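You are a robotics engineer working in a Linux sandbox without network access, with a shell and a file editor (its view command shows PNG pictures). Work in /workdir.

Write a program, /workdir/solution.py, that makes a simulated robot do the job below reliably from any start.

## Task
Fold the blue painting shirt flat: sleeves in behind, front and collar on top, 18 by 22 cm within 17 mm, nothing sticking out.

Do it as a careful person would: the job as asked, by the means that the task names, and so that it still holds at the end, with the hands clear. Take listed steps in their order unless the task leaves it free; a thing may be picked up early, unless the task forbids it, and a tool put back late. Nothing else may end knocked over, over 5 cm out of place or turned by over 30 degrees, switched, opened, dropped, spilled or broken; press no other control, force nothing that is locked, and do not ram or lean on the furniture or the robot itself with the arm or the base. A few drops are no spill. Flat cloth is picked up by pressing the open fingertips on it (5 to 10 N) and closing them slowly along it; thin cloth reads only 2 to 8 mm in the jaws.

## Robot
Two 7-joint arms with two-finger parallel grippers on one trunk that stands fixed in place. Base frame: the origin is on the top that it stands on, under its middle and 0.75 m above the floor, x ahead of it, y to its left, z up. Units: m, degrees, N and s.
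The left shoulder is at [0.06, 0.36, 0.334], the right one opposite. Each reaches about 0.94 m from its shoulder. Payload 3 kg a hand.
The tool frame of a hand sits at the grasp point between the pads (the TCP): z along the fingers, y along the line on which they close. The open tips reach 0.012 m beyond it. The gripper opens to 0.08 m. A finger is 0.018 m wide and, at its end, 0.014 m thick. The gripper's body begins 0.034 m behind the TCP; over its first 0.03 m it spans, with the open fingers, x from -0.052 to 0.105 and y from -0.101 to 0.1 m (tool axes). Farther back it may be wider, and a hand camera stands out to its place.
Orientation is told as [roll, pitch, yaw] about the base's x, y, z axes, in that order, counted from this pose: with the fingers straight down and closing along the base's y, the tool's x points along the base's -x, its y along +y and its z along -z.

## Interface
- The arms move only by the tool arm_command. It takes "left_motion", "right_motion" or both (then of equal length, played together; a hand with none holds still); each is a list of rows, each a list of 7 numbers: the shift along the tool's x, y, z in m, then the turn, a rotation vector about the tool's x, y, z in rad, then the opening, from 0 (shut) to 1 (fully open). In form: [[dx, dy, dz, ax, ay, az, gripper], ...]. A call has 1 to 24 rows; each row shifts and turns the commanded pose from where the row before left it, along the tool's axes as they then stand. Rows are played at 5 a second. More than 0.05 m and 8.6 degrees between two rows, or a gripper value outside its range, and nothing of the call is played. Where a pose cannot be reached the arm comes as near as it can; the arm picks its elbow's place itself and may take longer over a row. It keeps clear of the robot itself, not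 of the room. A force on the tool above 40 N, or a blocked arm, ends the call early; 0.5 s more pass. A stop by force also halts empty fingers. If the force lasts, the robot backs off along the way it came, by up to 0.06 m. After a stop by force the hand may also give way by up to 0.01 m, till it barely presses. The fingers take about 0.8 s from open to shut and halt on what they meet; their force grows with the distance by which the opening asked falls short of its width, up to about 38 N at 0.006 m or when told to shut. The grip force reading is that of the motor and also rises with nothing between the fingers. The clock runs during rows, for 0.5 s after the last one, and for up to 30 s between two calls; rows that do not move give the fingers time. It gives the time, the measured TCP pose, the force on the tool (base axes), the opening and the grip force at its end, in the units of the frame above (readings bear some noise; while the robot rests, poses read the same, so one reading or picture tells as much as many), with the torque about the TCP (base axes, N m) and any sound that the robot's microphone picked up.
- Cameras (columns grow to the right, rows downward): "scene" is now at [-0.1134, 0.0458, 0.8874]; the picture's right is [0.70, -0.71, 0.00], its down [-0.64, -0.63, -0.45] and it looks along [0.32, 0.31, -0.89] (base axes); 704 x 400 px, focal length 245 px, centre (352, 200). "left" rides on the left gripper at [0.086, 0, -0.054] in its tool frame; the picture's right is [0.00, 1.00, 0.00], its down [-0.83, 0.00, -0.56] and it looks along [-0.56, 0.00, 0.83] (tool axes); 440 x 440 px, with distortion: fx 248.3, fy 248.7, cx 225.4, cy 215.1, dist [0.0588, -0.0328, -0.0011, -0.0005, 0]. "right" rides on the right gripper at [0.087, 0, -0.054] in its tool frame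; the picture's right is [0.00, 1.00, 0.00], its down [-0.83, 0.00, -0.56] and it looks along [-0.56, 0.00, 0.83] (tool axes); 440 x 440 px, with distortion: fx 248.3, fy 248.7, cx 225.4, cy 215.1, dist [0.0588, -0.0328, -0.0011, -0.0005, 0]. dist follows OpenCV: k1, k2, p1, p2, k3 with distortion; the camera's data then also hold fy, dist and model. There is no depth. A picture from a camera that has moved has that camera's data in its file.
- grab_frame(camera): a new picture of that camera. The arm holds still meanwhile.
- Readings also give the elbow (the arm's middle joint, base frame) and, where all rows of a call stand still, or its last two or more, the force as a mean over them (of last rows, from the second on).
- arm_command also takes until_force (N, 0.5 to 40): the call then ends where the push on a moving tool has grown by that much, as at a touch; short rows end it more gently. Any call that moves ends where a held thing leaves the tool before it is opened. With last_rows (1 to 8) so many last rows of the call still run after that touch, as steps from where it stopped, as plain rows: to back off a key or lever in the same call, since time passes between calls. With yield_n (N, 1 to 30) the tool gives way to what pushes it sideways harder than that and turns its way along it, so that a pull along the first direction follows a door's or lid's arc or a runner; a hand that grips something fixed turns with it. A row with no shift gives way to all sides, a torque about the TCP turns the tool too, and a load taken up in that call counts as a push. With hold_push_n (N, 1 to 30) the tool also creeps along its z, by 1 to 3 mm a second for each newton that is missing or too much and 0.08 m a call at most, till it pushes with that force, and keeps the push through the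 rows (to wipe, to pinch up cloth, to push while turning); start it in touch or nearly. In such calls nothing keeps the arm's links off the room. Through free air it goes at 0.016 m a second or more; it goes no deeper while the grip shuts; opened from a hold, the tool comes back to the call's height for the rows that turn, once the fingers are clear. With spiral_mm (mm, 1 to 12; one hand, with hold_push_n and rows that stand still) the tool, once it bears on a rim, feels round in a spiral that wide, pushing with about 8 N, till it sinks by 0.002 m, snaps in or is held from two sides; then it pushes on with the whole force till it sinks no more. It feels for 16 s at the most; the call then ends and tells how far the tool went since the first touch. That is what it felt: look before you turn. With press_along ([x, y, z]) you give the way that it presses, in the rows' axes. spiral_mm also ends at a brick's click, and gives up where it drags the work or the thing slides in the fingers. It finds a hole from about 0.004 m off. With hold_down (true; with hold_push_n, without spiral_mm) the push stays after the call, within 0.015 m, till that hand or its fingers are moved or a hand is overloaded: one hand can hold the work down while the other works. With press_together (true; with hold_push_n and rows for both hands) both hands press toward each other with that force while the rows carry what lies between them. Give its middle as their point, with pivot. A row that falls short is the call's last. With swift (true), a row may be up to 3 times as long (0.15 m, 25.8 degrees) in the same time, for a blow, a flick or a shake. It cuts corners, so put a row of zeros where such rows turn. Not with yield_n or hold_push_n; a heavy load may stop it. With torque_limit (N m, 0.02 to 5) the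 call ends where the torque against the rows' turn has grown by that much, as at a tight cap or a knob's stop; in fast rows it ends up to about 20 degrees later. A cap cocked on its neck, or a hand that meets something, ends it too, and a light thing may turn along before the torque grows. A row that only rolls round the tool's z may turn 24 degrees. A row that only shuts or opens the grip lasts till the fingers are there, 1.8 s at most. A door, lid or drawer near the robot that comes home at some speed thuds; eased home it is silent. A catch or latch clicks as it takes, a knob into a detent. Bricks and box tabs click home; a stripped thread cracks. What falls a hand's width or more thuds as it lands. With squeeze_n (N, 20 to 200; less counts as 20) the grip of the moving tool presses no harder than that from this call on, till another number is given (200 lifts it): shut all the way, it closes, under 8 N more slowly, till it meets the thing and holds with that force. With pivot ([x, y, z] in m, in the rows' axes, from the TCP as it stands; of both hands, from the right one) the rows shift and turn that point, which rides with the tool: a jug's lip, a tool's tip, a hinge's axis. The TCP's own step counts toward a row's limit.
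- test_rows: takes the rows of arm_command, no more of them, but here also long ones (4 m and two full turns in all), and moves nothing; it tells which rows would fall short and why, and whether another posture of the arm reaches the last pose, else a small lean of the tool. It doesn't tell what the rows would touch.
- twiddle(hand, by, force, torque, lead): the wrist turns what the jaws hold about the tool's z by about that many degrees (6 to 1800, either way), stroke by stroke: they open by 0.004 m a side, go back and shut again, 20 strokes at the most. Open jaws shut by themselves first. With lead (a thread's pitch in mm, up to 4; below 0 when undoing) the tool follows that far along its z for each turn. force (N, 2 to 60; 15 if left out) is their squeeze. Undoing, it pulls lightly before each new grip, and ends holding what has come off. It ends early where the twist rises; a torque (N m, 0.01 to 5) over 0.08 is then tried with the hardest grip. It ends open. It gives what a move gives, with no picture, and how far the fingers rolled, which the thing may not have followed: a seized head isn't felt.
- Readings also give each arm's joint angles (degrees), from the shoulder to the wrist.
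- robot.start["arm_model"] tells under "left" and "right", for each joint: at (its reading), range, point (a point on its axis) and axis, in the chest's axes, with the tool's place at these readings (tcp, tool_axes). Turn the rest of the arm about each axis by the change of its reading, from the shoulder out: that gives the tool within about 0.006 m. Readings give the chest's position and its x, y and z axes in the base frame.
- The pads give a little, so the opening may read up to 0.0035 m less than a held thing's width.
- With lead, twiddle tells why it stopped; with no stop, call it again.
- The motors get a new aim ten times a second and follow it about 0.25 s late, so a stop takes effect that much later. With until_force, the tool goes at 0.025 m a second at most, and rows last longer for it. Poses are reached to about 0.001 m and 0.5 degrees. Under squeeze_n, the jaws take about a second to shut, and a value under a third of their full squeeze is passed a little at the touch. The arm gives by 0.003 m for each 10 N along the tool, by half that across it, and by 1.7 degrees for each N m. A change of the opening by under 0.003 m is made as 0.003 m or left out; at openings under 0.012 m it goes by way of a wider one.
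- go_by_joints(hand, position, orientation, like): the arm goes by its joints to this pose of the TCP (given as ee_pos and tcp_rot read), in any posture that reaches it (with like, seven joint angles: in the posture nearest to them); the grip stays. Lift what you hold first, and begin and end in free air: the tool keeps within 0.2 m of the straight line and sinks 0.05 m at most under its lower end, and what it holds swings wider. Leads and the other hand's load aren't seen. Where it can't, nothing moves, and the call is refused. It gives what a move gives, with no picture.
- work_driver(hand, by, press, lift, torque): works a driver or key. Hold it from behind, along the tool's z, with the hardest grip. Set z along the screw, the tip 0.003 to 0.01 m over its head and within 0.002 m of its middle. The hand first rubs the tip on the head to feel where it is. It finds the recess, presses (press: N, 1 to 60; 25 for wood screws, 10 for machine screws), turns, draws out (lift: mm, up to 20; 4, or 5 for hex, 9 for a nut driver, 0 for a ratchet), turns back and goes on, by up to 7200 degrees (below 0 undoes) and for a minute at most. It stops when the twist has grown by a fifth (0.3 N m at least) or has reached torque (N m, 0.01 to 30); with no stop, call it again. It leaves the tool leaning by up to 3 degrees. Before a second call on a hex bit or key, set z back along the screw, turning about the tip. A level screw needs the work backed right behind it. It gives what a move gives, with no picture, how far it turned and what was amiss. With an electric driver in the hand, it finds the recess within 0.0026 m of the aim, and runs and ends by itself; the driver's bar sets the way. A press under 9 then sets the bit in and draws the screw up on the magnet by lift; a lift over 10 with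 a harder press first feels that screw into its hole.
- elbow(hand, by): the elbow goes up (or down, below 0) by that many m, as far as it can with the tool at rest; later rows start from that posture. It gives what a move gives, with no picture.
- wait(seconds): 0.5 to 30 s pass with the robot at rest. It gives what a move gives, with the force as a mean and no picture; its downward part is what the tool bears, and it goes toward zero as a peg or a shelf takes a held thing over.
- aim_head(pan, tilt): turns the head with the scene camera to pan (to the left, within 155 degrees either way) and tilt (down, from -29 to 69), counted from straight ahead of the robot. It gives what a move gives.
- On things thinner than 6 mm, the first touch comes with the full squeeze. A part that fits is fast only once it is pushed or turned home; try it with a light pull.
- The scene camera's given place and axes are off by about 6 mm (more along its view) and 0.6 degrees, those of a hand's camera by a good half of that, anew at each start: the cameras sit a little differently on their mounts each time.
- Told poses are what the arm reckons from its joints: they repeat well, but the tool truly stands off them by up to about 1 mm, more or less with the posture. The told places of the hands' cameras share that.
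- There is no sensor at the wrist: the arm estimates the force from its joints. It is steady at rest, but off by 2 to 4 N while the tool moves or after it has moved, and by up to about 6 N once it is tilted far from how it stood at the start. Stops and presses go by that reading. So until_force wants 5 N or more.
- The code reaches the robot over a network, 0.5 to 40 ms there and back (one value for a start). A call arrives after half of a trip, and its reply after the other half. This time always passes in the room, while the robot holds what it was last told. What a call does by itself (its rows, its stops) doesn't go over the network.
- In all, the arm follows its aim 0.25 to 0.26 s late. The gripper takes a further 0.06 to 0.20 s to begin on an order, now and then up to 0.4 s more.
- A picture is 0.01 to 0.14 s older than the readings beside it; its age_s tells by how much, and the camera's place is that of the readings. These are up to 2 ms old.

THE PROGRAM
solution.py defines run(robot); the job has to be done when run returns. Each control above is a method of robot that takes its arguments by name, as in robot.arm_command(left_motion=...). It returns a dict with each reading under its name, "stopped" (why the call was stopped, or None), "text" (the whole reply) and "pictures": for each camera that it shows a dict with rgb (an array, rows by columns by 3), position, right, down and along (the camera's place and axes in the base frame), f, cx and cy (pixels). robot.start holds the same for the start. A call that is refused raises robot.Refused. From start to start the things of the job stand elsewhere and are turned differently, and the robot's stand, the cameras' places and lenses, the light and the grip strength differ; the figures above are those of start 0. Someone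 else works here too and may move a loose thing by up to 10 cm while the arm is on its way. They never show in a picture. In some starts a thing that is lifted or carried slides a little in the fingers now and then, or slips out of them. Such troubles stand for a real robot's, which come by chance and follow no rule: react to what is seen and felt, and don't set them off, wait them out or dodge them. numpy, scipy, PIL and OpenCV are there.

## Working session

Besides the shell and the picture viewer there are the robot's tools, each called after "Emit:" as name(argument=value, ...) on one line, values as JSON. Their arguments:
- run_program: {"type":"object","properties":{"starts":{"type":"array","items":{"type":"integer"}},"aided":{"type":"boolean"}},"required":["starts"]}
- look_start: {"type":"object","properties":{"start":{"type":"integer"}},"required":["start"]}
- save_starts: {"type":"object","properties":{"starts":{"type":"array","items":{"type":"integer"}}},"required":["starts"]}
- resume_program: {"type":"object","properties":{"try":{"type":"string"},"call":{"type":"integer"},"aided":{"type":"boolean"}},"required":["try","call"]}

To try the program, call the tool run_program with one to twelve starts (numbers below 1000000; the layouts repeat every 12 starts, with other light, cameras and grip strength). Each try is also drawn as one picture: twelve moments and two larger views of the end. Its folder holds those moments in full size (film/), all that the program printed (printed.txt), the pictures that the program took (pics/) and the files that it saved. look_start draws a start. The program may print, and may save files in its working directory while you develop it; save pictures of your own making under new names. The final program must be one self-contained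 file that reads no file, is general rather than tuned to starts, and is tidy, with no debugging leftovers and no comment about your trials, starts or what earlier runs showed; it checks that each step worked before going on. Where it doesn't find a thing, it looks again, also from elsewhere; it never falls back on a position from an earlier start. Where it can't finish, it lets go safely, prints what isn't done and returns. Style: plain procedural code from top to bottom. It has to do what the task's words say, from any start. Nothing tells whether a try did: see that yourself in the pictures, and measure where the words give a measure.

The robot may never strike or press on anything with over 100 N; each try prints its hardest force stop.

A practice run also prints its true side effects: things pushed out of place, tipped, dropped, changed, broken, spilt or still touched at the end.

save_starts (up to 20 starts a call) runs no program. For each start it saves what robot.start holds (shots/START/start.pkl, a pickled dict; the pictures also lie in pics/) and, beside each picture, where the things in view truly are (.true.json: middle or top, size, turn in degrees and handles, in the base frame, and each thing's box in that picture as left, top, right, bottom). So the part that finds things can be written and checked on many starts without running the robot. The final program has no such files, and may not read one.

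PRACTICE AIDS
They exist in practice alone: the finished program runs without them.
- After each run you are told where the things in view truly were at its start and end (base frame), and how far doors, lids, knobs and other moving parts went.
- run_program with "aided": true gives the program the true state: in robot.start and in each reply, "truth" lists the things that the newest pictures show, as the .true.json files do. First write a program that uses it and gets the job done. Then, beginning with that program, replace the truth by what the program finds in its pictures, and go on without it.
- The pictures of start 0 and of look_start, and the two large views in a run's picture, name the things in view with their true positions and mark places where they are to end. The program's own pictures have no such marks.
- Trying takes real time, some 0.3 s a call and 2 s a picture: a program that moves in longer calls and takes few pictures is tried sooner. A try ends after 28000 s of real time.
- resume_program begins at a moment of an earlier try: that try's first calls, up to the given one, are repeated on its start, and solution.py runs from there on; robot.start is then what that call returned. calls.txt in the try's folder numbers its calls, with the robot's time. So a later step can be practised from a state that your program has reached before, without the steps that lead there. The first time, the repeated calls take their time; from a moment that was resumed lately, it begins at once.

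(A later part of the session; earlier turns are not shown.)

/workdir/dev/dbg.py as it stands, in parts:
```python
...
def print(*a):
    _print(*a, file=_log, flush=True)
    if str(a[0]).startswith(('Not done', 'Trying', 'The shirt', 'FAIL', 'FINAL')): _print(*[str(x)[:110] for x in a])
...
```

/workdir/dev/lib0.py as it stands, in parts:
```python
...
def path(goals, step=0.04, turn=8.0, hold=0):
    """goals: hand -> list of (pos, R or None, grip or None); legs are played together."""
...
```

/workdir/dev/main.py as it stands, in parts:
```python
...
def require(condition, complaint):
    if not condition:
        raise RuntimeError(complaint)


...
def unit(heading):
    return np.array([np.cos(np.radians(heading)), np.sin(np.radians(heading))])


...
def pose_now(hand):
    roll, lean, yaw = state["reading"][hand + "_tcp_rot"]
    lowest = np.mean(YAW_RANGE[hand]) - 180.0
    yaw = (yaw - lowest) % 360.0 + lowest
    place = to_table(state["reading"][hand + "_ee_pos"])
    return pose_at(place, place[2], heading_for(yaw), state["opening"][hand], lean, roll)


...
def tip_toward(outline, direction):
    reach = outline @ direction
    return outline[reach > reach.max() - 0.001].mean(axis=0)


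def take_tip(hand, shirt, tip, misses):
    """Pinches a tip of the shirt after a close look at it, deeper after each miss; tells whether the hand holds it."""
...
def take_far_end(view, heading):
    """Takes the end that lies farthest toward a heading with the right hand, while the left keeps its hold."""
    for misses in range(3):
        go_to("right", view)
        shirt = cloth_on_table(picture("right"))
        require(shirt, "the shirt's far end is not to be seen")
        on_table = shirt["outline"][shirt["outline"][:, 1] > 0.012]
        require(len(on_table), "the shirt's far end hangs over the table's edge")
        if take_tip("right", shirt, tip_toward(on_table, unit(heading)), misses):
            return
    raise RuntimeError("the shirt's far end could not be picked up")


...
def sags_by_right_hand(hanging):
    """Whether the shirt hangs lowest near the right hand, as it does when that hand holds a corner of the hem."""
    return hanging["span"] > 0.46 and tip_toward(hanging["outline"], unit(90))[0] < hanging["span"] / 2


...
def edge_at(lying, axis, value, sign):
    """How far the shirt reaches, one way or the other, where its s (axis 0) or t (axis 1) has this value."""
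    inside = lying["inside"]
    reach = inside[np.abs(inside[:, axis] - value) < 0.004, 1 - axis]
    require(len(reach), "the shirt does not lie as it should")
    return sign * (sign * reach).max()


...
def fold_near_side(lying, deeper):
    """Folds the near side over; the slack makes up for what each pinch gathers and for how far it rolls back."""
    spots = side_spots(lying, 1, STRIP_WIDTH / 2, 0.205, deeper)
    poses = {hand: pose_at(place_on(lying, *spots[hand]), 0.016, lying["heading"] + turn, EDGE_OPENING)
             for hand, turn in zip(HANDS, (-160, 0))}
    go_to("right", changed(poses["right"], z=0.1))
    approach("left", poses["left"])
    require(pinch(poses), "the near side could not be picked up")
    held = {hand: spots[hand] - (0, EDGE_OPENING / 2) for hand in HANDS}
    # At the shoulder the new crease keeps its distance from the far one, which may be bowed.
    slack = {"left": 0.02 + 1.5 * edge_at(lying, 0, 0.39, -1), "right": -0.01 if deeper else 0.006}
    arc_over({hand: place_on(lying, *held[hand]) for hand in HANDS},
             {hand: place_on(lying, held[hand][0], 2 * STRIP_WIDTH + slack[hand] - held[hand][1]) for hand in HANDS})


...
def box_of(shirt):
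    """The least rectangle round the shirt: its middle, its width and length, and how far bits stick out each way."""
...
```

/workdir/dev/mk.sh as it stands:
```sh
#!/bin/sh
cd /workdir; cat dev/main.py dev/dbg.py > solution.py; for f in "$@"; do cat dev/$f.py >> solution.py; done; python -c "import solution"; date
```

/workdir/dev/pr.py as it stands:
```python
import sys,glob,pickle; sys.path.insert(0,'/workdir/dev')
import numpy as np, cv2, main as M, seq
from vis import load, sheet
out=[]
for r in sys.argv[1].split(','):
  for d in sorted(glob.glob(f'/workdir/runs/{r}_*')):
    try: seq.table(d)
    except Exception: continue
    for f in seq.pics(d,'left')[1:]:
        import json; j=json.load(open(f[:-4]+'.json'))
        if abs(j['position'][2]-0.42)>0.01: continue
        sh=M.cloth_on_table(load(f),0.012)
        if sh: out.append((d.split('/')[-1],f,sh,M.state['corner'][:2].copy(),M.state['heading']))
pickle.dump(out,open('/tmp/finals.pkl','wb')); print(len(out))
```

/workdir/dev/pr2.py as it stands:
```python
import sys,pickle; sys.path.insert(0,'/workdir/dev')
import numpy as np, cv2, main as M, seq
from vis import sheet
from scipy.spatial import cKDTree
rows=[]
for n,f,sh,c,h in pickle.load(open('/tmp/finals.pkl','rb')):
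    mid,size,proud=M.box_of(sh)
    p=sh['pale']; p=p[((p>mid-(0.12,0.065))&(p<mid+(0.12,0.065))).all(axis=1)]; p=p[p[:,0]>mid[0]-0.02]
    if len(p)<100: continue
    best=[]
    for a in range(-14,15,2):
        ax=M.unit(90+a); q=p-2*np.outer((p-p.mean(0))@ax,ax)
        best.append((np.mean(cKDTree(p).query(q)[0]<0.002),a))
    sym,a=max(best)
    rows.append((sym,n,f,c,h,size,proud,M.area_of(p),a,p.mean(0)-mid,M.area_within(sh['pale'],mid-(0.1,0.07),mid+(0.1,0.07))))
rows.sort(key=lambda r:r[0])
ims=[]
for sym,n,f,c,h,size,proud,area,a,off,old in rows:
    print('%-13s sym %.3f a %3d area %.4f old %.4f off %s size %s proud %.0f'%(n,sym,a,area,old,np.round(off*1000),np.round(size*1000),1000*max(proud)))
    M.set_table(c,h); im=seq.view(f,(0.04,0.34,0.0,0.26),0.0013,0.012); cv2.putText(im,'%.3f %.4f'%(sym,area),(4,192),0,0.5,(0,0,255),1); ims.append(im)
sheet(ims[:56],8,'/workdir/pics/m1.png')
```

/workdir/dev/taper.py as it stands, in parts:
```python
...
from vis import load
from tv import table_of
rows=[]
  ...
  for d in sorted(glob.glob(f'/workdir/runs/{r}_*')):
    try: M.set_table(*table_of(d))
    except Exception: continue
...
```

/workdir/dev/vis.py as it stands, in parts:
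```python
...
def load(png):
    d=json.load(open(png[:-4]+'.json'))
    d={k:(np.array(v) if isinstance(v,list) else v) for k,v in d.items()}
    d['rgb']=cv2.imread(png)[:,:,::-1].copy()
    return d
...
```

```bash
cd /workdir && python dev/story.py runs/050_start130/log.txt 2>&1 | cut -c1-170 | head -70; cat dev/story.py
```

```text
== runs/050_start130/log.txt
STAGE 0 -> 0 area 0.0313 None
   t 27.1 l pinch at 0.38 0.18 hd -158 w3.5 -> S1 14, H1 114 H0(0.50,0.15) H1(0.48,0.21) S0(0.56,0.23) S1(0.37,0.19) N(0.46,0.26)
   t 58.7 r pinch at 0.13 0.14 hd 193 w3.1 -> S0 36, H1 54 
HANG span 0.507 depth 0.333 area 0.108 mid -0.025 True True H0(0.37,0.32) H1(0.08,0.30) S0(0.01,0.05) S1(0.51,0.02) N(0.25,0.09)
   t 97.2 l pinch at 0.46 0.11 hd -4 w3.1 -> H0 11, N 123 H0(0.46,0.10) H1(0.18,0.12) S0(0.12,0.24) S1(0.57,0.21) N(0.35,0.17)
   t 97.2 r pinch at 0.19 0.13 hd 176 w3.9 -> H1 8, S0 131 
STAGE 1 -> 1 area 0.1402 {'origin': [0.087, 0.053], 'heading': -1.397, 'width': 0.322, 'length': 0.434}
   t138.3 l pinch at 0.45 0.03 hd -2 w3.5 -> S1 52, N 183 H0(0.10,0.07) H1(0.10,0.36) S0(0.39,0.39) S1(0.40,0.05) N(0.52,0.20)
   t138.3 r pinch at 0.10 0.07 hd -2 w3.9 -> H0 4, S1 293 
STAGE 2 -> 2 area 0.1097 {'origin': [0.09, 0.03], 'heading': 2.525, 'width': 0.252, 'length': 0.434}
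   t172.7 l pinch at 0.41 0.33 hd -157 w4.3 -> S0 22, N 234 H0(0.10,0.09) H1(0.09,0.27) S0(0.39,0.35) S1(0.43,0.09) N(0.51,0.12)
   t172.7 r pinch at 0.10 0.27 hd 2 w3.9 -> H1 2, H0 179 
STAGE 3 -> 3 area 0.0760 {'origin': [0.08, 0.039], 'heading': 0.468, 'width': 0.175, 'length': 0.441}
   t210.0 l pinch at 0.49 0.07 hd -89 w4.3 -> N 63, S1 66 H0(0.09,0.10) H1(0.10,0.14) S0(0.41,0.14) S1(0.43,0.08) N(0.51,0.13)
   t210.0 r pinch at 0.48 0.21 hd 90 w4.7 -> N 95, S0 103 
STAGE 4 -> 4 area 0.0326 None
PLAN forced restart
   t240.6 l pinch at 0.27 0.21 hd 54 w0.0 -> S0 63, S1 151 H0(0.08,0.10) H1(0.09,0.14) S0(0.22,0.17) S1(0.22,0.07) N(0.10,0.11)
MISS
   t259.9 l pinch at 0.28 0.06 hd -40 w5.1 -> S1 62, S0 125 H0(0.08,0.10) H1(0.09,0.14) S0(0.22,0.17) S1(0.22,0.07) N(0.11,0.12)
   t288.3 r pinch at 0.32 0.14 hd 151 w4.7 -> S0 5, H1 40 
HANG span 0.350 depth 0.303 area 0.077 mid 0.066 False True H0(0.46,0.25) H1(0.25,0.28) S0(0.08,0.02) S1(0.43,0.17) N(0.30,0.17)
   t326.9 l pinch at 0.33 0.11 hd -120 w5.1 -> H1 7, N 78 H0(0.55,0.14) H1(0.33,0.10) S0(0.16,0.18) S1(0.51,0.19) N(0.37,0.18)
   t357.4 r pinch at 0.11 0.17 hd 171 w4.7 -> N 79, S1 106 
HANG span 0.507 depth 0.263 area 0.086 mid -0.021 False False H0(0.31,0.24) H1(0.52,0.02) S0(0.30,0.26) S1(-0.00,0.11) N(0.07,0.14)
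   t396.3 l pinch at 0.41 0.05 hd -51 w3.9 -> S0 2, H0 101 H0(0.43,0.15) H1(0.59,0.23) S0(0.41,0.05) S1(0.11,0.23) N(0.18,0.15)
   t425.7 r pinch at 0.11 0.14 hd 195 w2.7 -> S1 37, H0 93 
HANG span 0.507 depth 0.321 area 0.115 mid -0.029 True False H0(0.08,0.28) H1(0.37,0.31) S0(0.50,0.01) S1(0.01,0.06) N(0.25,0.09)
   t465.6 l pinch at 0.12 0.19 hd -128 w3.5 -> S1 17, H0 107 H0(0.19,0.11) H1(0.47,0.08) S0(0.57,0.19) S1(0.11,0.21) N(0.35,0.17)
   t492.4 r pinch at 0.18 0.18 hd 161 w0.0 -> H1 81, S0 83 
MISS
   t507.1 r pinch at 0.19 0.19 hd 162 w0.0 -> S0 74, H1 91 
MISS
   t522.3 r pinch at 0.19 0.18 hd 165 w0.0 -> S0 74, H1 90 
MISS
ERROR RuntimeError("the shirt's far end could not be picked up") ['advance', 'lay_out_hem', 'take_far_end']
STAGE 1 -> 0 area 0.0470 None
   t546.0 l pinch at 0.18 0.19 hd 118 w2.7 -> S0 79, H1 103 H0(0.26,0.07) H1(0.21,0.09) S0(0.25,0.22) S1(0.52,0.01) N(0.38,0.13)
   t577.3 r pinch at 0.17 0.14 hd 158 w4.7 -> S1 7, H0 159 
HANG span 0.402 depth 0.313 area 0.081 mid 0.018 False False H0(0.26,0.27) H1(0.44,0.12) S0(0.43,0.23) S1(0.06,0.02) N(0.19,0.21)
   t613.7 l pinch at 0.38 0.12 hd -85 w2.0 -> H0 43, N 113 H0(0.35,0.15) H1(0.48,0.28) S0(0.51,0.12) S1(0.13,0.21) N(0.27,0.14)
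   t643.3 r pinch at 0.18 0.22 hd 159 w3.5 -> H0 24, H1 119 
HANG span 0.508 depth 0.272 area 0.079 mid 0.012 False True H0(0.01,0.03) H1(0.19,0.22) S0(0.45,0.12) S1(0.22,0.23) N(0.45,0.11)
   t679.2 r pinch at 0.33 0.07 hd 243 w3.5 -> S1 8, H1 90 
HANG span 0.373 depth 0.410 area 0.125 mid 0.009 True False H0(0.10,0.33) H1(0.37,0.37) S0(0.42,0.13) S1(0.07,0.02) N(0.33,0.05)
   t718.6 l pinch at 0.15 0.23 hd 125 w0.0 -> S1 22, H0 64 H0(0.18,0.17) H1(0.43,0.13) S0(0.49,0.24) S1(0.16,0.21) N(0.39,0.16)
MISS
   t732.9 l pinch at 0.15 0.23 hd 123 w2.0 -> S1 18, H0 60 H0(0.18,0.17) H1(0.43,0.13) S0(0.49,0.24) S1(0.16,0.21) N(0.39,0.16)
   t734.4 l pinch at 0.15 0.23 hd 123 w2.3 -> S1 18, H0 60 H0(0.18,0.17) H1(0.43,0.13) S0(0.49,0.24) S1(0.16,0.21) N(0.39,0.16)
   t765.0 r pinch at 0.14 0.23 hd 156 w3.9 -> S0 4, H1 67 
HANG span 0.507 depth 0.338 area 0.108 mid -0.007 True False H0(0.40,0.33) H1(0.10,0.33) S0(-0.00,0.01) S1(0.48,0.00) N(0.24,0.10)
   t801.3 l pinch at 0.14 0.21 hd 112 w5.1 -> S0 59, H1 173 H0(0.51,0.05) H1(0.21,0.05) S0(0.10,0.17) S1(0.57,0.19) N(0.33,0.26)
   t832.0 r pinch at 0.18 0.16 hd 160 w3.9 -> S1 9, H0 60 
ERROR RuntimeError('the shirt slipped out of the fingers') ['advance', 'lay_out_hem', 'hold_up', 'hold_up', 'carry', 'require']
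STAGE 1 -> 0 area 0.0337 {'origin': [0.197, 0.092], 'heading': 6.464, 'width': 0.134, 'length': 0.293}
   t866.8 l pinch at 0.47 0.23 hd 22 w0.0 -> S0 50, H1 111 H0(0.19,0.22) H1(0.36,0.20) S0(0.47,0.18) S1(0.18,0.15) N(0.30,0.22)
MISS
   t885.2 l pinch at 0.48 0.20 hd 1 w3.5 -> S0 8, H1 119 H0(0.19,0.22) H1(0.36,0.20) S0(0.48,0.19) S1(0.18,0.15) N(0.30,0.22)
   t914.6 r pinch at 0.13 0.15 hd 167 w5.1 -> H0 43, S1 83 
HANG span 0.508 depth 0.250 area 0.084 mid -0.037 False True H0(-0.00,0.06) H1(0.20,0.21) S0(0.52,0.01) S1(0.07,0.24) N(0.33,0.18)
   t950.8 r pinch at 0.18 0.10 hd 230 w3.9 -> S1 5, H1 129 
HANG span 0.508 depth 0.344 area 0.119 mid -0.006 True False H0(0.10,0.33) H1(0.41,0.31) S0(0.52,0.01) S1(-0.00,0.01) N(0.26,0.08)
   t990.1 l pinch at 0.12 0.23 hd 129 w4.3 -> S1 18, H0 187 H0(0.21,0.07) H1(0.51,0.11) S0(0.58,0.24) S1(0.11,0.22) N(0.35,0.18)
   t1021.2 r pinch at 0.11 0.14 hd 174 w4.7 -> S0 10, H1 89 
HANG span 0.489 depth 0.325 area 0.105 mid 0.006 True False H0(0.42,0.33) H1(0.11,0.33) S0(0.00,0.02) S1(0.50,0.03) N(0.25,0.11)
   t1058.0 l pinch at 0.12 0.18 hd 127 w3.9 -> S0 12, H1 170 H0(0.53,0.06) H1(0.21,0.04) S0(0.11,0.19) S1(0.58,0.20) N(0.34,0.26)
   t1089.7 r pinch at 0.13 0.21 hd 194 w4.3 -> H0 22, S1 84 
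HANG span 0.507 depth 0.285 area 0.097 mid 0.005 False False H0(0.01,0.02) H1(0.21,0.19) S0(0.52,0.02) S1(0.15,0.33) N(0.39,0.23)
   t1127.9 l pinch at 0.32 0.03 hd -79 w3.9 -> S1 65, H1 148 H0(0.09,0.23) H1(0.31,0.18) S0(0.56,0.19) S1(0.25,0.02) N(0.49,0.10)
"""story.py LOG: what each pinch caught, by the truth"""
import sys,re,ast,numpy as np
names=['H0','H1','S0','S1','N']
for f in sys.argv[1:]:
    T=None; print('==',f)
    for l in open(f):
        m=re.match(r'\s+truth (\w+) (\[\[.*?\]\])',l)
        if m: T=np.array(ast.literal_eval(m.group(2))); cam=m.group(1); continue
        if 'hold_push_n' in l and T is not None:
            for h,u,v,z,hd,w in re.findall(r'\| (\w) (\S+) (\S+) (\S+) (\S+) F\[.*?\] w(\S+)',l):
                p=np.array([float(u),float(v)]); d=np.linalg.norm(T[:,:2]-p,axis=1); o=np.argsort(d)
                print('   t%s %s pinch at %.2f %.2f hd %s w%s -> %s %.0f, %s %.0f'%(l.split('/')[0],h,*p,hd,w,names[o[0]],d[o[0]]*1000,names[o[1]],d[o[1]]*1000), '' if h=='r' else ' '.join('%s(%.2f,%.2f)'%(n,*t[:2]) for n,t in zip(names,T)))
        if l.startswith('HANG'):
            L,R=np.array([0.524,0.025]),np.array([0.166,0.385]); a=(L-R)/np.linalg.norm(L-R)
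            print(l.strip(), ' '.join('%s(%.2f,%.2f)'%(n,(t[:2]-R)@a,0.52-t[2]) for n,t in zip(names,T)) if T is not None else '')
        elif l.startswith(('MISS','ERROR','STAGE','SWING','PLAN')): print(l.strip()[:150])
```

```bash
cd /workdir && python - <<'EOF'
import pickle,glob,re,numpy as np
s=pickle.load(open('shots/1000/start.pkl','rb'))
for h in ('left','right'):
    m=s['arm_model'][h]; js=m['joints'] if 'joints' in m else m
    print(h,[j['range'] for j in js] if isinstance(js,list) else js.keys())
# elbow swings after a one-hand pinch
pat=re.compile(r'\| (\w) (\S+) (\S+) (\S+) (\S+) F\[.*?\] w\S+ g\S+ J\[(.*?)\] e(\S+)')
rows=[]
for d in sorted(glob.glob('runs/03[78]_*')+glob.glob('runs/04[67]_*')+glob.glob('runs/050_*')):
    L=open(d+'/log.txt').read().split('\n')
    for i,l in enumerate(L):
        if 'hold_push_n' in l and l.count('| ')==1 and '| r' in l:
            m=pat.search(l); nx=[x for x in pat.findall(L[i+1]) if x[0]=='r']
            if not nx: continue
            J=[int(x) for x in m.group(6).split()]; hd=float(m.group(5))
            rows.append((hd-45-J[0]-J[2]*0.8,hd,float(m.group(2)),float(m.group(3)),J,nx[0][5],float(nx[0][6]),'blocked' in L[i+1],d[5:]))
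rows.sort(key=lambda r:-r[0])
for r in rows[:40]: print('%.0f'%r[0],*r[1:])
EOF
grep -h -E "\| r .* e0\.1[0-6]" runs/03[78]_*/log.txt runs/04[67]_*/log.txt runs/050_*/log.txt | wc -l
```

```text
left dict_keys(['at', 'range', 'point', 'axis', 'slides', 'tcp', 'tool_axes'])
right dict_keys(['at', 'range', 'point', 'axis', 'slides', 'tcp', 'tool_axes'])
176 246.0 0.136 0.194 [23, 29, 2, 136, -4, 16]  10 -42  10 128   7  93 0.39 False 038_start86
165 242.0 0.179 0.133 [30, 33, 2, 128, -4, 20]  18 -40   7 128   5  92 0.37 False 038_start82
165 244.0 0.203 0.079 [32, 33, 2, 127, -4, 20]  20 -39   7 127   4  92 0.37 False 038_start87
164 242.0 0.222 0.153 [30, 30, 4, 132, -8, 18]  18 -36  12 125   7  91 0.37 False 050_start131
163 239.0 0.188 0.129 [29, 33, 3, 127, -5, 20]  19 -39   7 127   5  92 0.38 False 050_start126
162 231.0 0.138 0.159 [23, 27, 1, 139, -4, 14]  10 -42  11 128   7  93 0.4 False 038_start77
162 230.0 0.107 0.164 [31, 33, -10, 135, -24, -2]  20 -41   4 128   2  93 0.37 False 037_start73
159 234.0 0.19 0.139 [28, 24, 2, 148, -6, 9]  10 -40  12 127   8  93 0.39 False 050_start127
159 241.0 0.239 0.08 [35, 38, 3, 117, -5, 25]  24 -38   5 127   3  91 0.36 False 050_start121
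159 235.0 0.175 0.083 [29, 38, 3, 116, -4, 26]  21 -40   6 128   3  92 0.37 False 050_start121
158 229.0 0.13 0.18 [36, 32, -13, 139, -27, -4]  24 -41   3 129   2  92 0.36 False 050_start129
158 244.0 0.262 0.022 [37, 45, 5, 103, -7, 32]  26 -38   3 127   2  91 0.35 False 050_start122
157 243.0 0.26 0.029 [39, 38, 2, 117, -3, 25]  27 -38   3 127   2  91 0.34 False 050_start125
157 239.0 0.248 0.13 [34, 28, 4, 138, -7, 14]  19 -35  13 124   7  90 0.37 False 038_start87
157 232.0 0.186 0.102 [28, 31, 3, 131, -7, 18]  18 -38  10 126   6  91 0.38 False 038_start87
157 232.0 0.177 0.135 [28, 33, 3, 128, -5, 19]  18 -39   8 127   5  92 0.37 False 050_start128
157 238.0 0.215 0.042 [34, 42, 3, 108, -4, 29]  26 -39   4 128   2  91 0.35 False 050_start131
156 240.0 0.244 0.058 [35, 39, 5, 114, -6, 27]  25 -38   5 126   3  91 0.35 False 050_start128
156 238.0 0.249 0.151 [34, 30, 4, 132, -8, 18]  20 -37  10 126   6  91 0.36 False 038_start84
156 239.0 0.261 0.094 [35, 36, 4, 120, -6, 24]  26 -35   7 125   4  91 0.36 False 047_start114
156 242.0 0.283 0.105 [38, 35, 4, 124, -6, 21]  27 -34   7 124   4  90 0.35 False 050_start131
156 235.0 0.191 0.038 [32, 43, 3, 106, -4, 30]  25 -38   3 126   2  92 0.36 False 050_start129
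155 228.0 0.15 0.129 [26, 34, 2, 124, -4, 22]  18 -40   7 128   5  92 0.38 False 037_start73
155 229.0 0.171 0.085 [27, 29, 2, 137, -4, 14]  15 -41   8 128   5  92 0.38 False 050_start127
155 241.0 0.27 0.046 [37, 41, 5, 110, -6, 28]  27 -37   4 126   3  91 0.34 False 038_start84
155 244.0 0.309 0.053 [41, 35, 4, 123, -6, 22]  -9  56  53 117 -69  46 0.11 True 050_start123
154 231.0 0.175 0.133 [30, 33, 2, 126, -3, 21]  19 -41   6 128   4  92 0.37 False 037_start73
154 237.0 0.258 0.091 [30, 36, 10, 121, -16, 24]  -6  50  46 117 -61  41 0.12 True 038_start82
154 234.0 0.201 0.032 [33, 44, 3, 106, -4, 31]  24 -40   3 128   2  92 0.35 False 038_start81
154 233.0 0.194 0.06 [32, 41, 3, 110, -4, 28]  23 -40   4 128   3  92 0.37 False 046_start83
153 236.0 0.245 0.064 [36, 34, 2, 125, -4, 21]  24 -39   5 127   3  91 0.36 False 038_start77
153 232.0 0.193 0.02 [32, 34, 2, 126, -4, 21]  20 -41   5 129   3  92 0.36 False 038_start88
153 230.0 0.179 0.123 [30, 35, 2, 124, -4, 21]  20 -39   6 127   4  92 0.36 False 050_start122
153 238.0 0.255 0.02 [37, 45, 4, 103, -5, 33]  27 -39   3 128   2  91 0.35 False 050_start121
153 236.0 0.245 0.05 [35, 41, 4, 110, -6, 29]  25 -38   4 127   3  91 0.35 False 050_start121
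153 236.0 0.236 0.058 [36, 40, 3, 113, -5, 27]  25 -39   4 127   3  91 0.35 False 038_start82
153 235.0 0.243 0.113 [35, 25, 3, 144, -6, 11]  16 -39  11 126   7  92 0.37 False 050_start127
153 230.0 0.185 0.1 [30, 36, 3, 120, -4, 24]  20 -40   6 128   4  92 0.37 False 050_start130
152 222.0 0.114 0.146 [34, 34, -11, 131, -24, 2]  34  34 -11 132 -24   2 0.24 False 037_start73
152 222.0 0.114 0.146 [34, 34, -11, 132, -24, 2]  25 -41   1 129   0  92 0.36 False 037_start73
57
```

```bash
cd /workdir && sed -i 's/try: M.set_table(\*table_of(d))/try: seq.table(d)/; s/^from tv import table_of/import seq/' dev/taper.py && python dev/taper.py 048,050 && python dev/pr.py 050 && python dev/pr2.py | cut -c1-120
```

```text
048_start240   h  0.7 far@.025   3.2 @.35   1.1 @.39   1.6 | strip [171, 177, 175, 173, 166]
048_start241   h -0.6 far@.025   0.2 @.35   9.8 @.39  12.2 | strip [181, 177, 178, 169, 155]
048_start242   h  2.1 far@.025   3.3 @.35  -2.4 @.39  -1.8 | strip [167, 174, 173, 172, 166]
048_start243   h  4.3 far@.025   0.9 @.35  -3.0 @.39  -2.9 | strip [168, 176, 175, 171, 169]
048_start244   h  0.6 far@.025   2.6 @.35   5.4 @.39   8.1 | strip [177, 182, 180, 178, 168]
048_start245   h  1.4 far@.025  -2.1 @.35   2.0 @.39   3.0 | strip [175, 173, 176, 170, 164]
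048_start246   h  0.4 far@.025   1.3 @.35   4.1 @.39   4.9 | strip [171, 178, 176, 173, 166]
048_start247   h -1.4 far@.025  -1.4 @.35   6.4 @.39   9.3 | strip [178, 185, 184, 175, 167]
048_start248   h -1.5 far@.025   2.3 @.35   5.0 @.39   8.0 | strip [177, 183, 177, 169, 158]
048_start249   h  1.0 far@.025  -0.4 @.35   6.7 @.39   9.0 | strip [176, 180, 178, 173, 171]
048_start250   h  0.0 far@.025   2.0 @.35   6.0 @.39   8.9 | strip [172, 178, 179, 175, 171]
048_start251   h  1.5 far@.025   2.9 @.35   0.4 @.39  -0.4 | strip [168, 175, 169, 164, 164]
050_start120   h -0.2 far@.025   1.6 @.35  10.6 @.39  16.7 | strip [177, 187, 186, 180, 170]
050_start120   h -4.2 far@.025  -0.1 @.35  20.9 @.39  25.8 | strip [184, 194, 184, 166, 153]
050_start121   h  1.2 far@.025  -1.2 @.35   6.8 @.39   8.0 | strip [172, 177, 174, 169, 160]
050_start121   h  0.0 far@.025   1.0 @.35  -1.0 @.39  -1.0 | strip [168, 174, 176, 175, 170]
050_start122   h  3.2 far@.025   2.5 @.35  -4.8 @.39  -3.8 | strip [166, 172, 169, 167, 166]
050_start122   h -0.4 far@.025   0.8 @.35   6.2 @.39   8.4 | strip [171, 176, 173, 167, 162]
050_start123   h  0.7 far@.025  -0.8 @.35   0.1 @.39   6.6 | strip [173, 178, 179, 176, 165]
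050_start123   h -2.6 far@.025  -2.4 @.35  -0.7 @.39  24.1 | strip [182, 186, 186, 186, 160]
050_start124   h  0.5 far@.025   1.4 @.35   3.7 @.39   6.4 | strip [171, 174, 173, 168, 164]
050_start124   h -0.7 far@.025   1.0 @.35   2.1 @.39   6.6 | strip [175, 176, 173, 164, 155]
050_start125   h  1.2 far@.025   1.6 @.35   3.2 @.39   4.2 | strip [172, 173, 171, 167, 156]
050_start125   h  1.0 far@.025   1.8 @.35   3.9 @.39   3.1 | strip [164, 172, 173, 170, 164]
050_start126   h  1.3 far@.025   0.5 @.35  10.1 @.39  13.1 | strip [184, 186, 188, 182, 175]
050_start126   h  4.4 far@.025   0.2 @.35   0.8 @.39   3.6 | strip [180, 190, 190, 187, 172]
050_start126   h  3.5 far@.025   3.0 @.35   7.5 @.39  17.1 | strip [184, 198, 199, 195, 176]
050_start127   h -0.9 far@.025   3.3 @.35   6.6 @.39   8.3 | strip [180, 187, 187, 174, 163]
050_start128   h -0.9 far@.025   0.5 @.35   4.7 @.39   8.3 | strip [178, 183, 184, 179, 169]
050_start128   h -0.6 far@.025   2.4 @.35   8.9 @.39  12.3 | strip [174, 182, 182, 180, 168]
050_start129   h  2.7 far@.025  -0.8 @.35   5.0 @.39   6.2 | strip [174, 183, 185, 182, 184]
050_start129   h  2.8 far@.025   1.8 @.35  -5.7 @.39  -5.8 | strip [165, 169, 162, 159, 157]
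050_start129   h -0.0 far@.025   1.0 @.35   7.1 @.39  10.2 | strip [177, 182, 179, 171, 161]
050_start130   h  2.5 far@.025   1.4 @.35   1.8 @.39   2.0 | strip [172, 175, 177, 177, 178]
050_start131   h  3.5 far@.025   4.6 @.35  -3.8 @.39  -4.4 | strip [169, 173, 167, 163, 158]
20
050_start121  sym 0.913 a   2 area 0.0054 old 0.0053 off [69. 26.] size [179. 215.] proud 3
050_start124  sym 0.946 a   4 area 0.0050 old 0.0044 off [77. 23.] size [175. 223.] proud 2
050_start126  sym 0.962 a   2 area 0.0055 old 0.0049 off [72.  6.] size [192. 214.] proud 3
050_start129  sym 0.970 a  -2 area 0.0058 old 0.0053 off [71. 14.] size [185. 218.] proud 4
050_start120  sym 0.974 a  -2 area 0.0052 old 0.0045 off [77.  5.] size [191. 221.] proud 3
050_start123  sym 0.981 a   2 area 0.0050 old 0.0041 off [83. 13.] size [184. 229.] proud 10
050_start120  sym 0.983 a   4 area 0.0052 old 0.0041 off [81.  2.] size [185. 226.] proud 4
050_start128  sym 0.984 a  -2 area 0.0056 old 0.0051 off [71.  0.] size [183. 215.] proud 2
050_start129  sym 0.985 a   4 area 0.0058 old 0.0053 off [70.  3.] size [197. 213.] proud 4
050_start128  sym 0.988 a   2 area 0.0060 old 0.0053 off [72. -6.] size [184. 216.] proud 3
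050_start122  sym 0.988 a   2 area 0.0056 old 0.0049 off [75. 18.] size [177. 220.] proud 2
050_start125  sym 0.988 a   0 area 0.0056 old 0.0049 off [75. 12.] size [180. 221.] proud 5
050_start123  sym 0.989 a   4 area 0.0060 old 0.0051 off [74. -2.] size [181. 222.] proud 4
050_start131  sym 0.990 a   8 area 0.0057 old 0.0048 off [77.  9.] size [175. 222.] proud 4
050_start130  sym 0.991 a   2 area 0.0058 old 0.0051 off [72.  3.] size [183. 216.] proud 3
050_start126  sym 0.991 a   8 area 0.0058 old 0.0049 off [76. 11.] size [196. 226.] proud 7
050_start124  sym 0.991 a   2 area 0.0053 old 0.0046 off [76. 11.] size [174. 220.] proud 3
050_start127  sym 0.993 a   2 area 0.0059 old 0.0054 off [69. -2.] size [187. 211.] proud 4
050_start125  sym 0.993 a   4 area 0.0057 old 0.0051 off [73. 11.] size [178. 216.] proud 4
050_start129  sym 0.994 a   2 area 0.0059 old 0.0052 off [74.  1.] size [169. 219.] proud 2
```

View /workdir/pics/m1.png

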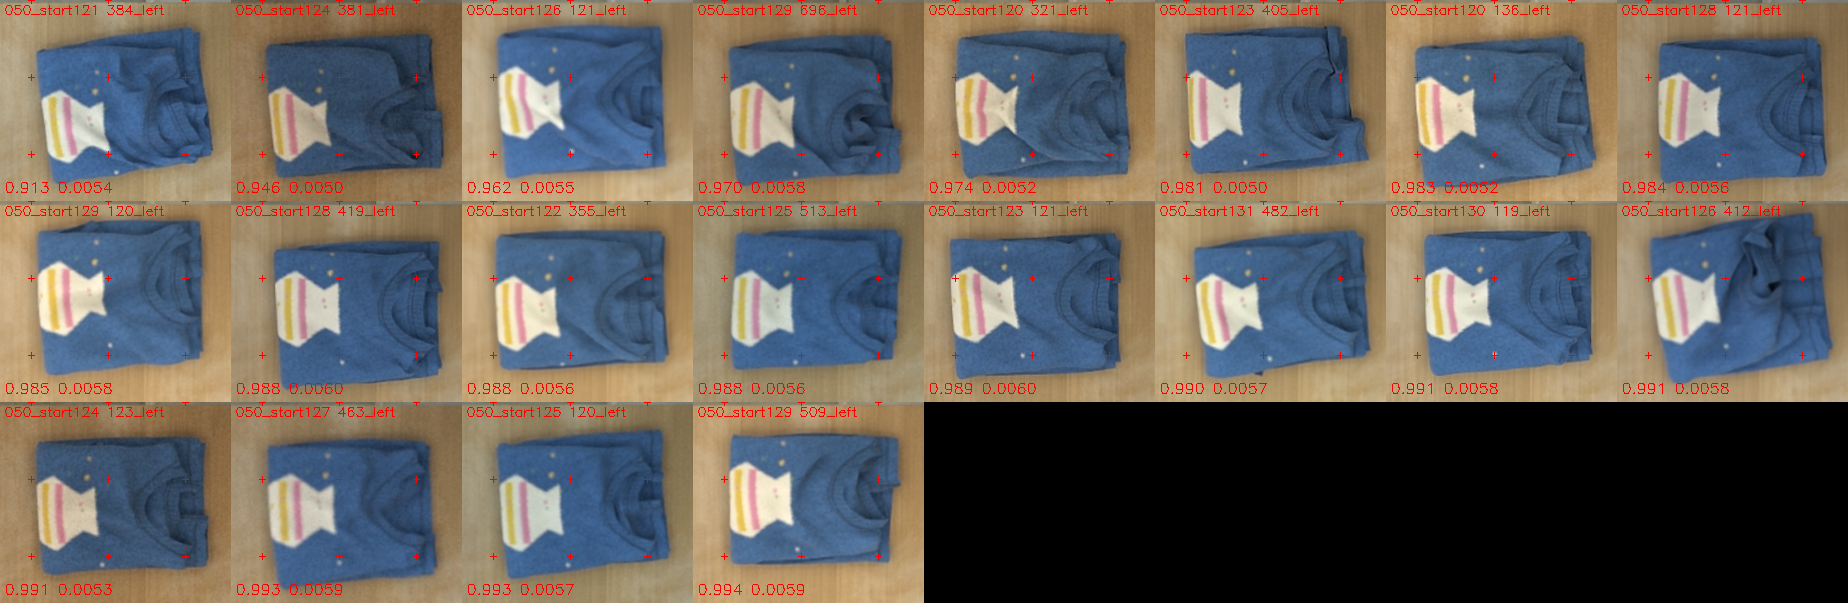

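```bash
cd /workdir && python - <<'EOF'
import sys,pickle; sys.path.insert(0,'dev')
import numpy as np, main as M
rows=pickle.load(open('/tmp/taper.pkl','rb'))
e=lambda L,s,g:M.edge_at(L,0,s,g)
d=np.array([e(p,0.39,-1) for _,p,l in rows])
for s in (0.03,0.12,0.22,0.3,0.39):
    w=np.array([e(l,s,1)-e(l,s,-1) for _,p,l in rows]); k=np.polyfit(d,w,1)
    print(s,np.round(k,3),'sd %.4f -> %.4f'%(w.std(),(w-np.polyval(k,d)).std()),'mean %.4f'%w.mean())
w=np.array([M.box_of(l)[1][0] for _,p,l in rows]); k=np.polyfit(d,w,1); print('box',k,w.mean(),w.std(),(w-np.polyval(k,d)).std(),d.mean())
EOF
```

```text
0.03 [0.619 0.17 ] sd 0.0054 -> 0.0032 mean 0.1742
0.12 [0.696 0.175] sd 0.0065 -> 0.0042 mean 0.1797
0.22 [0.713 0.173] sd 0.0073 -> 0.0052 mean 0.1783
0.3 [0.481 0.17 ] sd 0.0073 -> 0.0065 mean 0.1734
0.39 [-0.064  0.166] sd 0.0068 -> 0.0068 mean 0.1655
box [0.78543762 0.17635731] 0.18165637806529944 0.007094221548195319 0.004358855399893782 0.006746646998409169
```

```bash
cd /workdir && cp dev/main.py dev/main_050.py && python - <<'EOF'
p='dev/main.py'
s=open(p).read()
def rep(a,b):
    global s
    assert s.count(a)==1,(s.count(a),a)
    s=s.replace(a,b)
rep('''    # At the shoulder the new crease keeps its distance from the far one, which may be bowed.
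    slack = {"left": 0.02 + 1.5 * edge_at(lying, 0, 0.39, -1), "right": -0.01 if deeper else 0.006}
''','''    slack = {"left": 0.03, "right": -0.01 if deeper else 0.006}
''')
rep('''    """Whether the shirt hangs lowest near the right hand, as it does when that hand holds a corner of the hem."""
    return hanging["span"] > 0.46 and tip_toward(hanging["outline"], unit(90))[0] < hanging["span"] / 2
''','''    """Whether the shirt hangs lowest well away from the left hand, so that the right one has room to take that tip."""
    return hanging["span"] > 0.43 and tip_toward(hanging["outline"], unit(90))[0] < hanging["span"] - 0.28
''')
rep('''        if take_tip("right", shirt, tip_toward(on_table, unit(heading)), misses):
''','''        tip = tip_toward(on_table, unit(heading))
        require(pose_now("left")[0] - tip[0] > 0.22, "the shirt's far end leaves no room between the arms")
        if take_tip("right", shirt, tip, misses):
''')
open(p,'w').write(s)
EOF
python - <<'EOF'
import glob,re,numpy as np
pat=re.compile(r'\| (\w) (\S+) (\S+) (\S+) (\S+) F\[.*?\] w\S+ g\S+ J\[(.*?)\] e(\S+)')
rows=[]
for d in sorted(glob.glob('/workdir/runs/03[678]_*')+glob.glob('/workdir/runs/04[67]_*')+glob.glob('/workdir/runs/050_*')):
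    L=open(d+'/log.txt').read().split('\n'); left=None
    for i,l in enumerate(L):
        for x in pat.findall(l):
            if x[0]=='l': left=(float(x[1]),float(x[2]))
        if 'hold_push_n' in l and l.count('| ')==1 and '| r' in l:
            m=pat.search(l); nx=[x for x in pat.findall(L[i+1]) if x[0]=='r']
            if nx: rows.append((round(left[0]-float(m.group(2)),3),left,float(m.group(3)),float(nx[0][6]),'blocked' in L[i+1],d[14:]))
for name,sel in (('regrasp',lambda r:r[1][1]>0.1),('trail',lambda r:r[1][1]<0.1)):
    q=sorted(r for r in rows if sel(r)); print(name,len(q)); [print('  ',*r) for r in q[:14]]
EOF
```

```text
regrasp 70
   0.156 (0.526, 0.211) 0.053 0.1 True 050_start127
   0.162 (0.526, 0.211) 0.051 0.26 False 050_start127
   0.195 (0.504, 0.211) 0.053 0.11 True 050_start123
   0.196 (0.504, 0.211) 0.052 0.29 False 050_start123
   0.203 (0.461, 0.21) 0.091 0.12 True 038_start82
   0.216 (0.543, 0.211) 0.067 0.33 False 050_start130
   0.226 (0.469, 0.211) 0.002 0.34 False 038_start78
   0.238 (0.486, 0.21) 0.13 0.37 False 038_start87
   0.239 (0.522, 0.21) 0.105 0.35 False 050_start131
   0.249 (0.51, 0.211) 0.094 0.36 False 047_start114
   0.253 (0.541, 0.21) 0.006 0.33 False 038_start78
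   0.257 (0.541, 0.208) 0.009 0.34 False 050_start129
   0.262 (0.536, 0.21) 0.085 0.36 False 038_start79
   0.266 (0.541, 0.209) 0.035 0.35 False 037_start73
trail 269
   0.214 (0.539, 0.021) 0.144 0.32 False 050_start125
   0.221 (0.54, 0.019) 0.139 0.32 False 050_start130
   0.228 (0.538, 0.022) 0.146 0.33 False 038_start83
   0.23 (0.538, 0.02) 0.123 0.34 False 047_start114
   0.24 (0.54, 0.022) 0.15 0.33 False 050_start128
   0.241 (0.539, 0.02) 0.067 0.34 False 050_start129
   0.244 (0.538, 0.02) 0.064 0.33 False 050_start120
   0.247 (0.539, 0.018) 0.122 0.34 False 050_start123
   0.248 (0.54, 0.021) 0.146 0.3 False 038_start79
   0.249 (0.54, 0.018) 0.101 0.33 False 050_start129
   0.254 (0.541, 0.021) 0.129 0.33 False 038_start82
   0.257 (0.537, 0.019) 0.078 0.32 False 038_start84
   0.265 (0.539, 0.021) 0.139 0.35 False 050_start126
   0.266 (0.539, 0.021) 0.068 0.33 False 050_start124
```

```bash
cd /workdir && sed -i 's/hanging\["span"\] - 0.28$/hanging["span"] - 0.29/' dev/main.py && cp dev/main.py solution.py && python -c "import solution" && awk 'length>120' solution.py | wc -l; diff dev/main_048.py solution.py; md5sum solution.py
```

```text
0
19c19
< STRIP_WIDTH = 0.169
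---
> STRIP_WIDTH = 0.17
36a37
> OUTLINE_BLUR = 0.002
551c552,554
<         if take_tip("right", shirt, tip_toward(on_table, unit(heading)), misses):
---
>         tip = tip_toward(on_table, unit(heading))
>         require(pose_now("left")[0] - tip[0] > 0.22, "the shirt's far end leaves no room between the arms")
>         if take_tip("right", shirt, tip, misses):
589,590c592,593
<     """Whether the shirt hangs lowest near the right hand, as it does when that hand holds a corner of the hem."""
<     return hanging["span"] > 0.46 and tip_toward(hanging["outline"], unit(90))[0] < hanging["span"] / 2
---
>     """Whether the shirt hangs lowest well away from the left hand, so that the right one has room to take that tip."""
>     return hanging["span"] > 0.43 and tip_toward(hanging["outline"], unit(90))[0] < hanging["span"] - 0.29
756,757c759
<     # At the shoulder the new crease keeps its distance from the far one, which may be bowed.
<     slack = {"left": 0.02 + 1.5 * edge_at(lying, 0, 0.39, -1), "right": -0.01 if deeper else 0.006}
---
>     slack = {"left": 0.03, "right": -0.01 if deeper else 0.006}
786c788
<         stretch = 2 * held - lying["length"] - 0.002
---
>         stretch = 2 * held - lying["length"] - 0.005
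815c817
<     """Looks closely at the bundle: it has its size, nothing sticks out and the print lies on top."""
---
>     """Looks closely at the bundle: it has its size, nothing sticks out and the print lies spread out on top."""
821c823
<     return (np.abs(size - FOLDED_SIZE).max() < TOLERANCE - 0.004 and max(proud) < 0.012
---
>     return (np.abs(size - OUTLINE_BLUR - FOLDED_SIZE).max() < TOLERANCE - 0.005 and max(proud) < 0.012
823c825
<             and area_within(shirt["pale"], middle - (0.1, 0.07), middle + (0.1, 0.07)) > 0.003)
---
>             and area_within(shirt["pale"], middle - (0.1, 0.07), middle + (0.1, 0.07)) > 0.0036)
843c845
<     return abs(size[0] - FOLDED_SIZE[0]) < TOLERANCE - 0.003 and proud[0] < 0.012
---
>     return abs(size[0] - OUTLINE_BLUR - FOLDED_SIZE[0]) < TOLERANCE - 0.003 and proud[0] < 0.012
04538d72ec715e2db359e4126e81c7fd  solution.py
```

Emit:
run_program(starts=[360,361,362,363,364,365,366,367,368,369,370,371])

```text
start 360: the program ran to its end; ended at 237 s after 95 calls; force stops 0; side effects: none; picture: runs/051_start360/film.png
truly, at the start (base frame, m): blue painting shirt middle [0.295, 0.14, 0.022], its own corners (two of the hem, then the upper outer ends) [[0.301, 0.196, 0.003], [0.298, 0.134, 0.002], [0.225, 0.143, 0.001], [0.416, 0.12, 0.002]], the middle of its top edge [0.302, 0.083, 0.002], 22% lying open
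truly, at the end (base frame, m): blue painting shirt middle [0.499, -0.066, 0.015], its own corners (two of the hem, then the upper outer ends) [[0.6, -0.13, 0.025], [0.552, -0.17, 0.018], [0.454, -0.108, 0.009], [0.521, -0.019, 0.011]], the middle of its top edge [0.548, -0.127, 0.006], 27% lying open
The shirt is folded.

start 361: the program ran to its end; ended at 231 s after 95 calls; force stops 0; side effects: none; picture: runs/051_start361/film.png
truly, at the start (base frame, m): blue painting shirt middle [0.315, 0.122, 0.022], its own corners (two of the hem, then the upper outer ends) [[0.333, 0.174, 0.003], [0.317, 0.115, 0.002], [0.248, 0.14, 0.001], [0.429, 0.075, 0.002]], the middle of its top edge [0.31, 0.064, 0.002], 22% lying open
truly, at the end (base frame, m): blue painting shirt middle [0.506, -0.053, 0.013], its own corners (two of the hem, then the upper outer ends) [[0.606, -0.115, 0.011], [0.572, -0.137, 0.009], [0.467, -0.077, 0.008], [0.542, 0.01, 0.009]], the middle of its top edge [0.574, -0.117, 0.014], 26% lying open
The shirt is folded.

start 362: the program ran to its end; ended at 272 s after 108 calls; force stops 0; side effects: none; picture: runs/051_start362/film.png
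truly, at the start (base frame, m): blue painting shirt middle [0.251, 0.139, 0.022], its own corners (two of the hem, then the upper outer ends) [[0.286, 0.182, 0.003], [0.249, 0.132, 0.002], [0.195, 0.181, 0.001], [0.339, 0.054, 0.002]], the middle of its top edge [0.224, 0.088, 0.002], 22% lying open
truly, at the end (base frame, m): blue painting shirt middle [0.497, -0.059, 0.014], its own corners (two of the hem, then the upper outer ends) [[0.601, -0.12, 0.02], [0.561, -0.165, 0.013], [0.456, -0.081, 0.019], [0.537, -0.018, 0.009]], the middle of its top edge [0.558, -0.122, 0.01], 27% lying open
Trying again: the near side could not be picked up
The shirt is folded.

start 363: the program ran to its end; ended at 230 s after 95 calls; force stops 0; side effects: none; picture: runs/051_start363/film.png
truly, at the start (base frame, m): blue painting shirt middle [0.298, 0.084, 0.022], its own corners (two of the hem, then the upper outer ends) [[0.317, 0.136, 0.003], [0.3, 0.077, 0.002], [0.231, 0.103, 0.001], [0.411, 0.035, 0.002]], the middle of its top edge [0.292, 0.026, 0.002], 22% lying open
truly, at the end (base frame, m): blue painting shirt middle [0.466, -0.087, 0.014], its own corners (two of the hem, then the upper outer ends) [[0.57, -0.152, 0.013], [0.54, -0.18, 0.012], [0.432, -0.102, 0.021], [0.509, -0.02, 0.009]], the middle of its top edge [0.527, -0.148, 0.006], 27% lying open
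The shirt is folded.

start 364: the program ran to its end; ended at 227 s after 94 calls; force stops 0; side effects: none; picture: runs/051_start364/film.png
truly, at the start (base frame, m): blue painting shirt middle [0.165, 0.003, 0.022], its own corners (two of the hem, then the upper outer ends) [[0.175, 0.058, 0.003], [0.167, -0.004, 0.002], [0.095, 0.013, 0.001], [0.284, -0.028, 0.002]], the middle of its top edge [0.166, -0.055, 0.002], 22% lying open
truly, at the end (base frame, m): blue painting shirt middle [0.445, -0.122, 0.014], its own corners (two of the hem, then the upper outer ends) [[0.536, -0.191, 0.011], [0.51, -0.212, 0.011], [0.385, -0.128, 0.016], [0.489, -0.077, 0.009]], the middle of its top edge [0.51, -0.194, 0.018], 26% lying open
The shirt is folded.

start 365: the program ran to its end; ended at 269 s after 111 calls; force stops 0; side effects: none; picture: runs/051_start365/film.png
truly, at the start (base frame, m): blue painting shirt middle [0.22, 0.077, 0.022], its own corners (two of the hem, then the upper outer ends) [[0.237, 0.13, 0.003], [0.221, 0.07, 0.002], [0.152, 0.095, 0.001], [0.334, 0.032, 0.002]], the middle of its top edge [0.215, 0.02, 0.002], 22% lying open
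truly, at the end (base frame, m): blue painting shirt middle [0.474, -0.082, 0.013], its own corners (two of the hem, then the upper outer ends) [[0.591, -0.137, 0.012], [0.549, -0.167, 0.01], [0.431, -0.133, 0.009], [0.522, -0.027, 0.007]], the middle of its top edge [0.542, -0.133, 0.01], 28% lying open
The shirt is folded.

start 366: the program ran to its end; ended at 240 s after 94 calls; force stops 0; side effects: none; picture: runs/051_start366/film.png
truly, at the start (base frame, m): blue painting shirt middle [0.241, 0.11, 0.022], its own corners (two of the hem, then the upper outer ends) [[0.254, 0.164, 0.003], [0.243, 0.103, 0.002], [0.172, 0.122, 0.001], [0.359, 0.074, 0.002]], the middle of its top edge [0.241, 0.052, 0.002], 22% lying open
truly, at the end (base frame, m): blue painting shirt middle [0.499, -0.054, 0.014], its own corners (two of the hem, then the upper outer ends) [[0.61, -0.117, 0.02], [0.556, -0.167, 0.016], [0.446, -0.087, 0.015], [0.524, 0.0, 0.009]], the middle of its top edge [0.561, -0.104, 0.006], 28% lying open
The shirt is folded.

start 367: the program ran to its end; ended at 220 s after 95 calls; force stops 0; side effects: none; picture: runs/051_start367/film.png
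truly, at the start (base frame, m): blue painting shirt middle [0.217, 0.022, 0.022], its own corners (two of the hem, then the upper outer ends) [[0.254, 0.064, 0.003], [0.216, 0.015, 0.002], [0.162, 0.066, 0.001], [0.303, -0.066, 0.002]], the middle of its top edge [0.189, -0.028, 0.002], 22% lying open
truly, at the end (base frame, m): blue painting shirt middle [0.431, -0.114, 0.014], its own corners (two of the hem, then the upper outer ends) [[0.55, -0.182, 0.015], [0.492, -0.223, 0.011], [0.387, -0.139, 0.013], [0.426, -0.044, 0.011]], the middle of its top edge [0.492, -0.173, 0.006], 29% lying open
The shirt is folded.

start 368: the program ran to its end; ended at 923 s after 401 calls; force stops 3, the hardest at 40 N; side effects: none; picture: runs/051_start368/film.png
truly, at the start (base frame, m): blue painting shirt middle [0.251, 0.102, 0.022], its own corners (two of the hem, then the upper outer ends) [[0.247, 0.157, 0.003], [0.255, 0.096, 0.002], [0.181, 0.093, 0.001], [0.374, 0.102, 0.002]], the middle of its top edge [0.267, 0.046, 0.002], 22% lying open
truly, at the end (base frame, m): blue painting shirt middle [0.52, -0.048, 0.014], its own corners (two of the hem, then the upper outer ends) [[0.62, -0.102, 0.012], [0.589, -0.136, 0.018], [0.475, -0.063, 0.008], [0.545, -0.024, 0.013]], the middle of its top edge [0.576, -0.126, 0.02], 26% lying open
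The shirt is folded.

start 369: the program ran to its end; ended at 225 s after 95 calls; force stops 0; side effects: none; picture: runs/051_start369/film.png
truly, at the start (base frame, m): blue painting shirt middle [0.31, 0.127, 0.022], its own corners (two of the hem, then the upper outer ends) [[0.321, 0.181, 0.003], [0.312, 0.12, 0.002], [0.24, 0.138, 0.001], [0.428, 0.094, 0.002]], the middle of its top edge [0.311, 0.069, 0.002], 22% lying open
truly, at the end (base frame, m): blue painting shirt middle [0.507, -0.054, 0.014], its own corners (two of the hem, then the upper outer ends) [[0.606, -0.111, 0.019], [0.583, -0.138, 0.014], [0.466, -0.095, 0.009], [0.53, -0.004, 0.017]], the middle of its top edge [0.571, -0.121, 0.012], 25% lying open
The shirt is folded.

start 370: the program ran to its end; ended at 221 s after 94 calls; force stops 0; side effects: none; picture: runs/051_start370/film.png
truly, at the start (base frame, m): blue painting shirt middle [0.246, 0.092, 0.022], its own corners (two of the hem, then the upper outer ends) [[0.274, 0.14, 0.003], [0.246, 0.085, 0.002], [0.184, 0.125, 0.001], [0.347, 0.022, 0.002]], the middle of its top edge [0.228, 0.037, 0.002], 22% lying open
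truly, at the end (base frame, m): blue painting shirt middle [0.507, -0.047, 0.014], its own corners (two of the hem, then the upper outer ends) [[0.618, -0.118, 0.015], [0.578, -0.147, 0.019], [0.442, -0.056, 0.02], [0.532, 0.008, 0.009]], the middle of its top edge [0.562, -0.111, 0.018], 27% lying open
The shirt is folded.

start 371: the program ran to its end; ended at 295 s after 120 calls; force stops 0; side effects: none; picture: runs/051_start371/film.png
truly, at the start (base frame, m): blue painting shirt middle [0.302, 0.081, 0.022], its own corners (two of the hem, then the upper outer ends) [[0.314, 0.135, 0.003], [0.304, 0.074, 0.002], [0.233, 0.092, 0.001], [0.42, 0.047, 0.002]], the middle of its top edge [0.302, 0.023, 0.002], 22% lying open
truly, at the end (base frame, m): blue painting shirt middle [0.493, -0.065, 0.014], its own corners (two of the hem, then the upper outer ends) [[0.589, -0.135, 0.01], [0.54, -0.184, 0.018], [0.468, -0.095, 0.012], [0.517, 0.015, 0.011]], the middle of its top edge [0.553, -0.12, 0.006], 27% lying open
Trying again: the near side could not be picked up
Trying again: the shoulders could not be picked up
The shirt is folded.
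```

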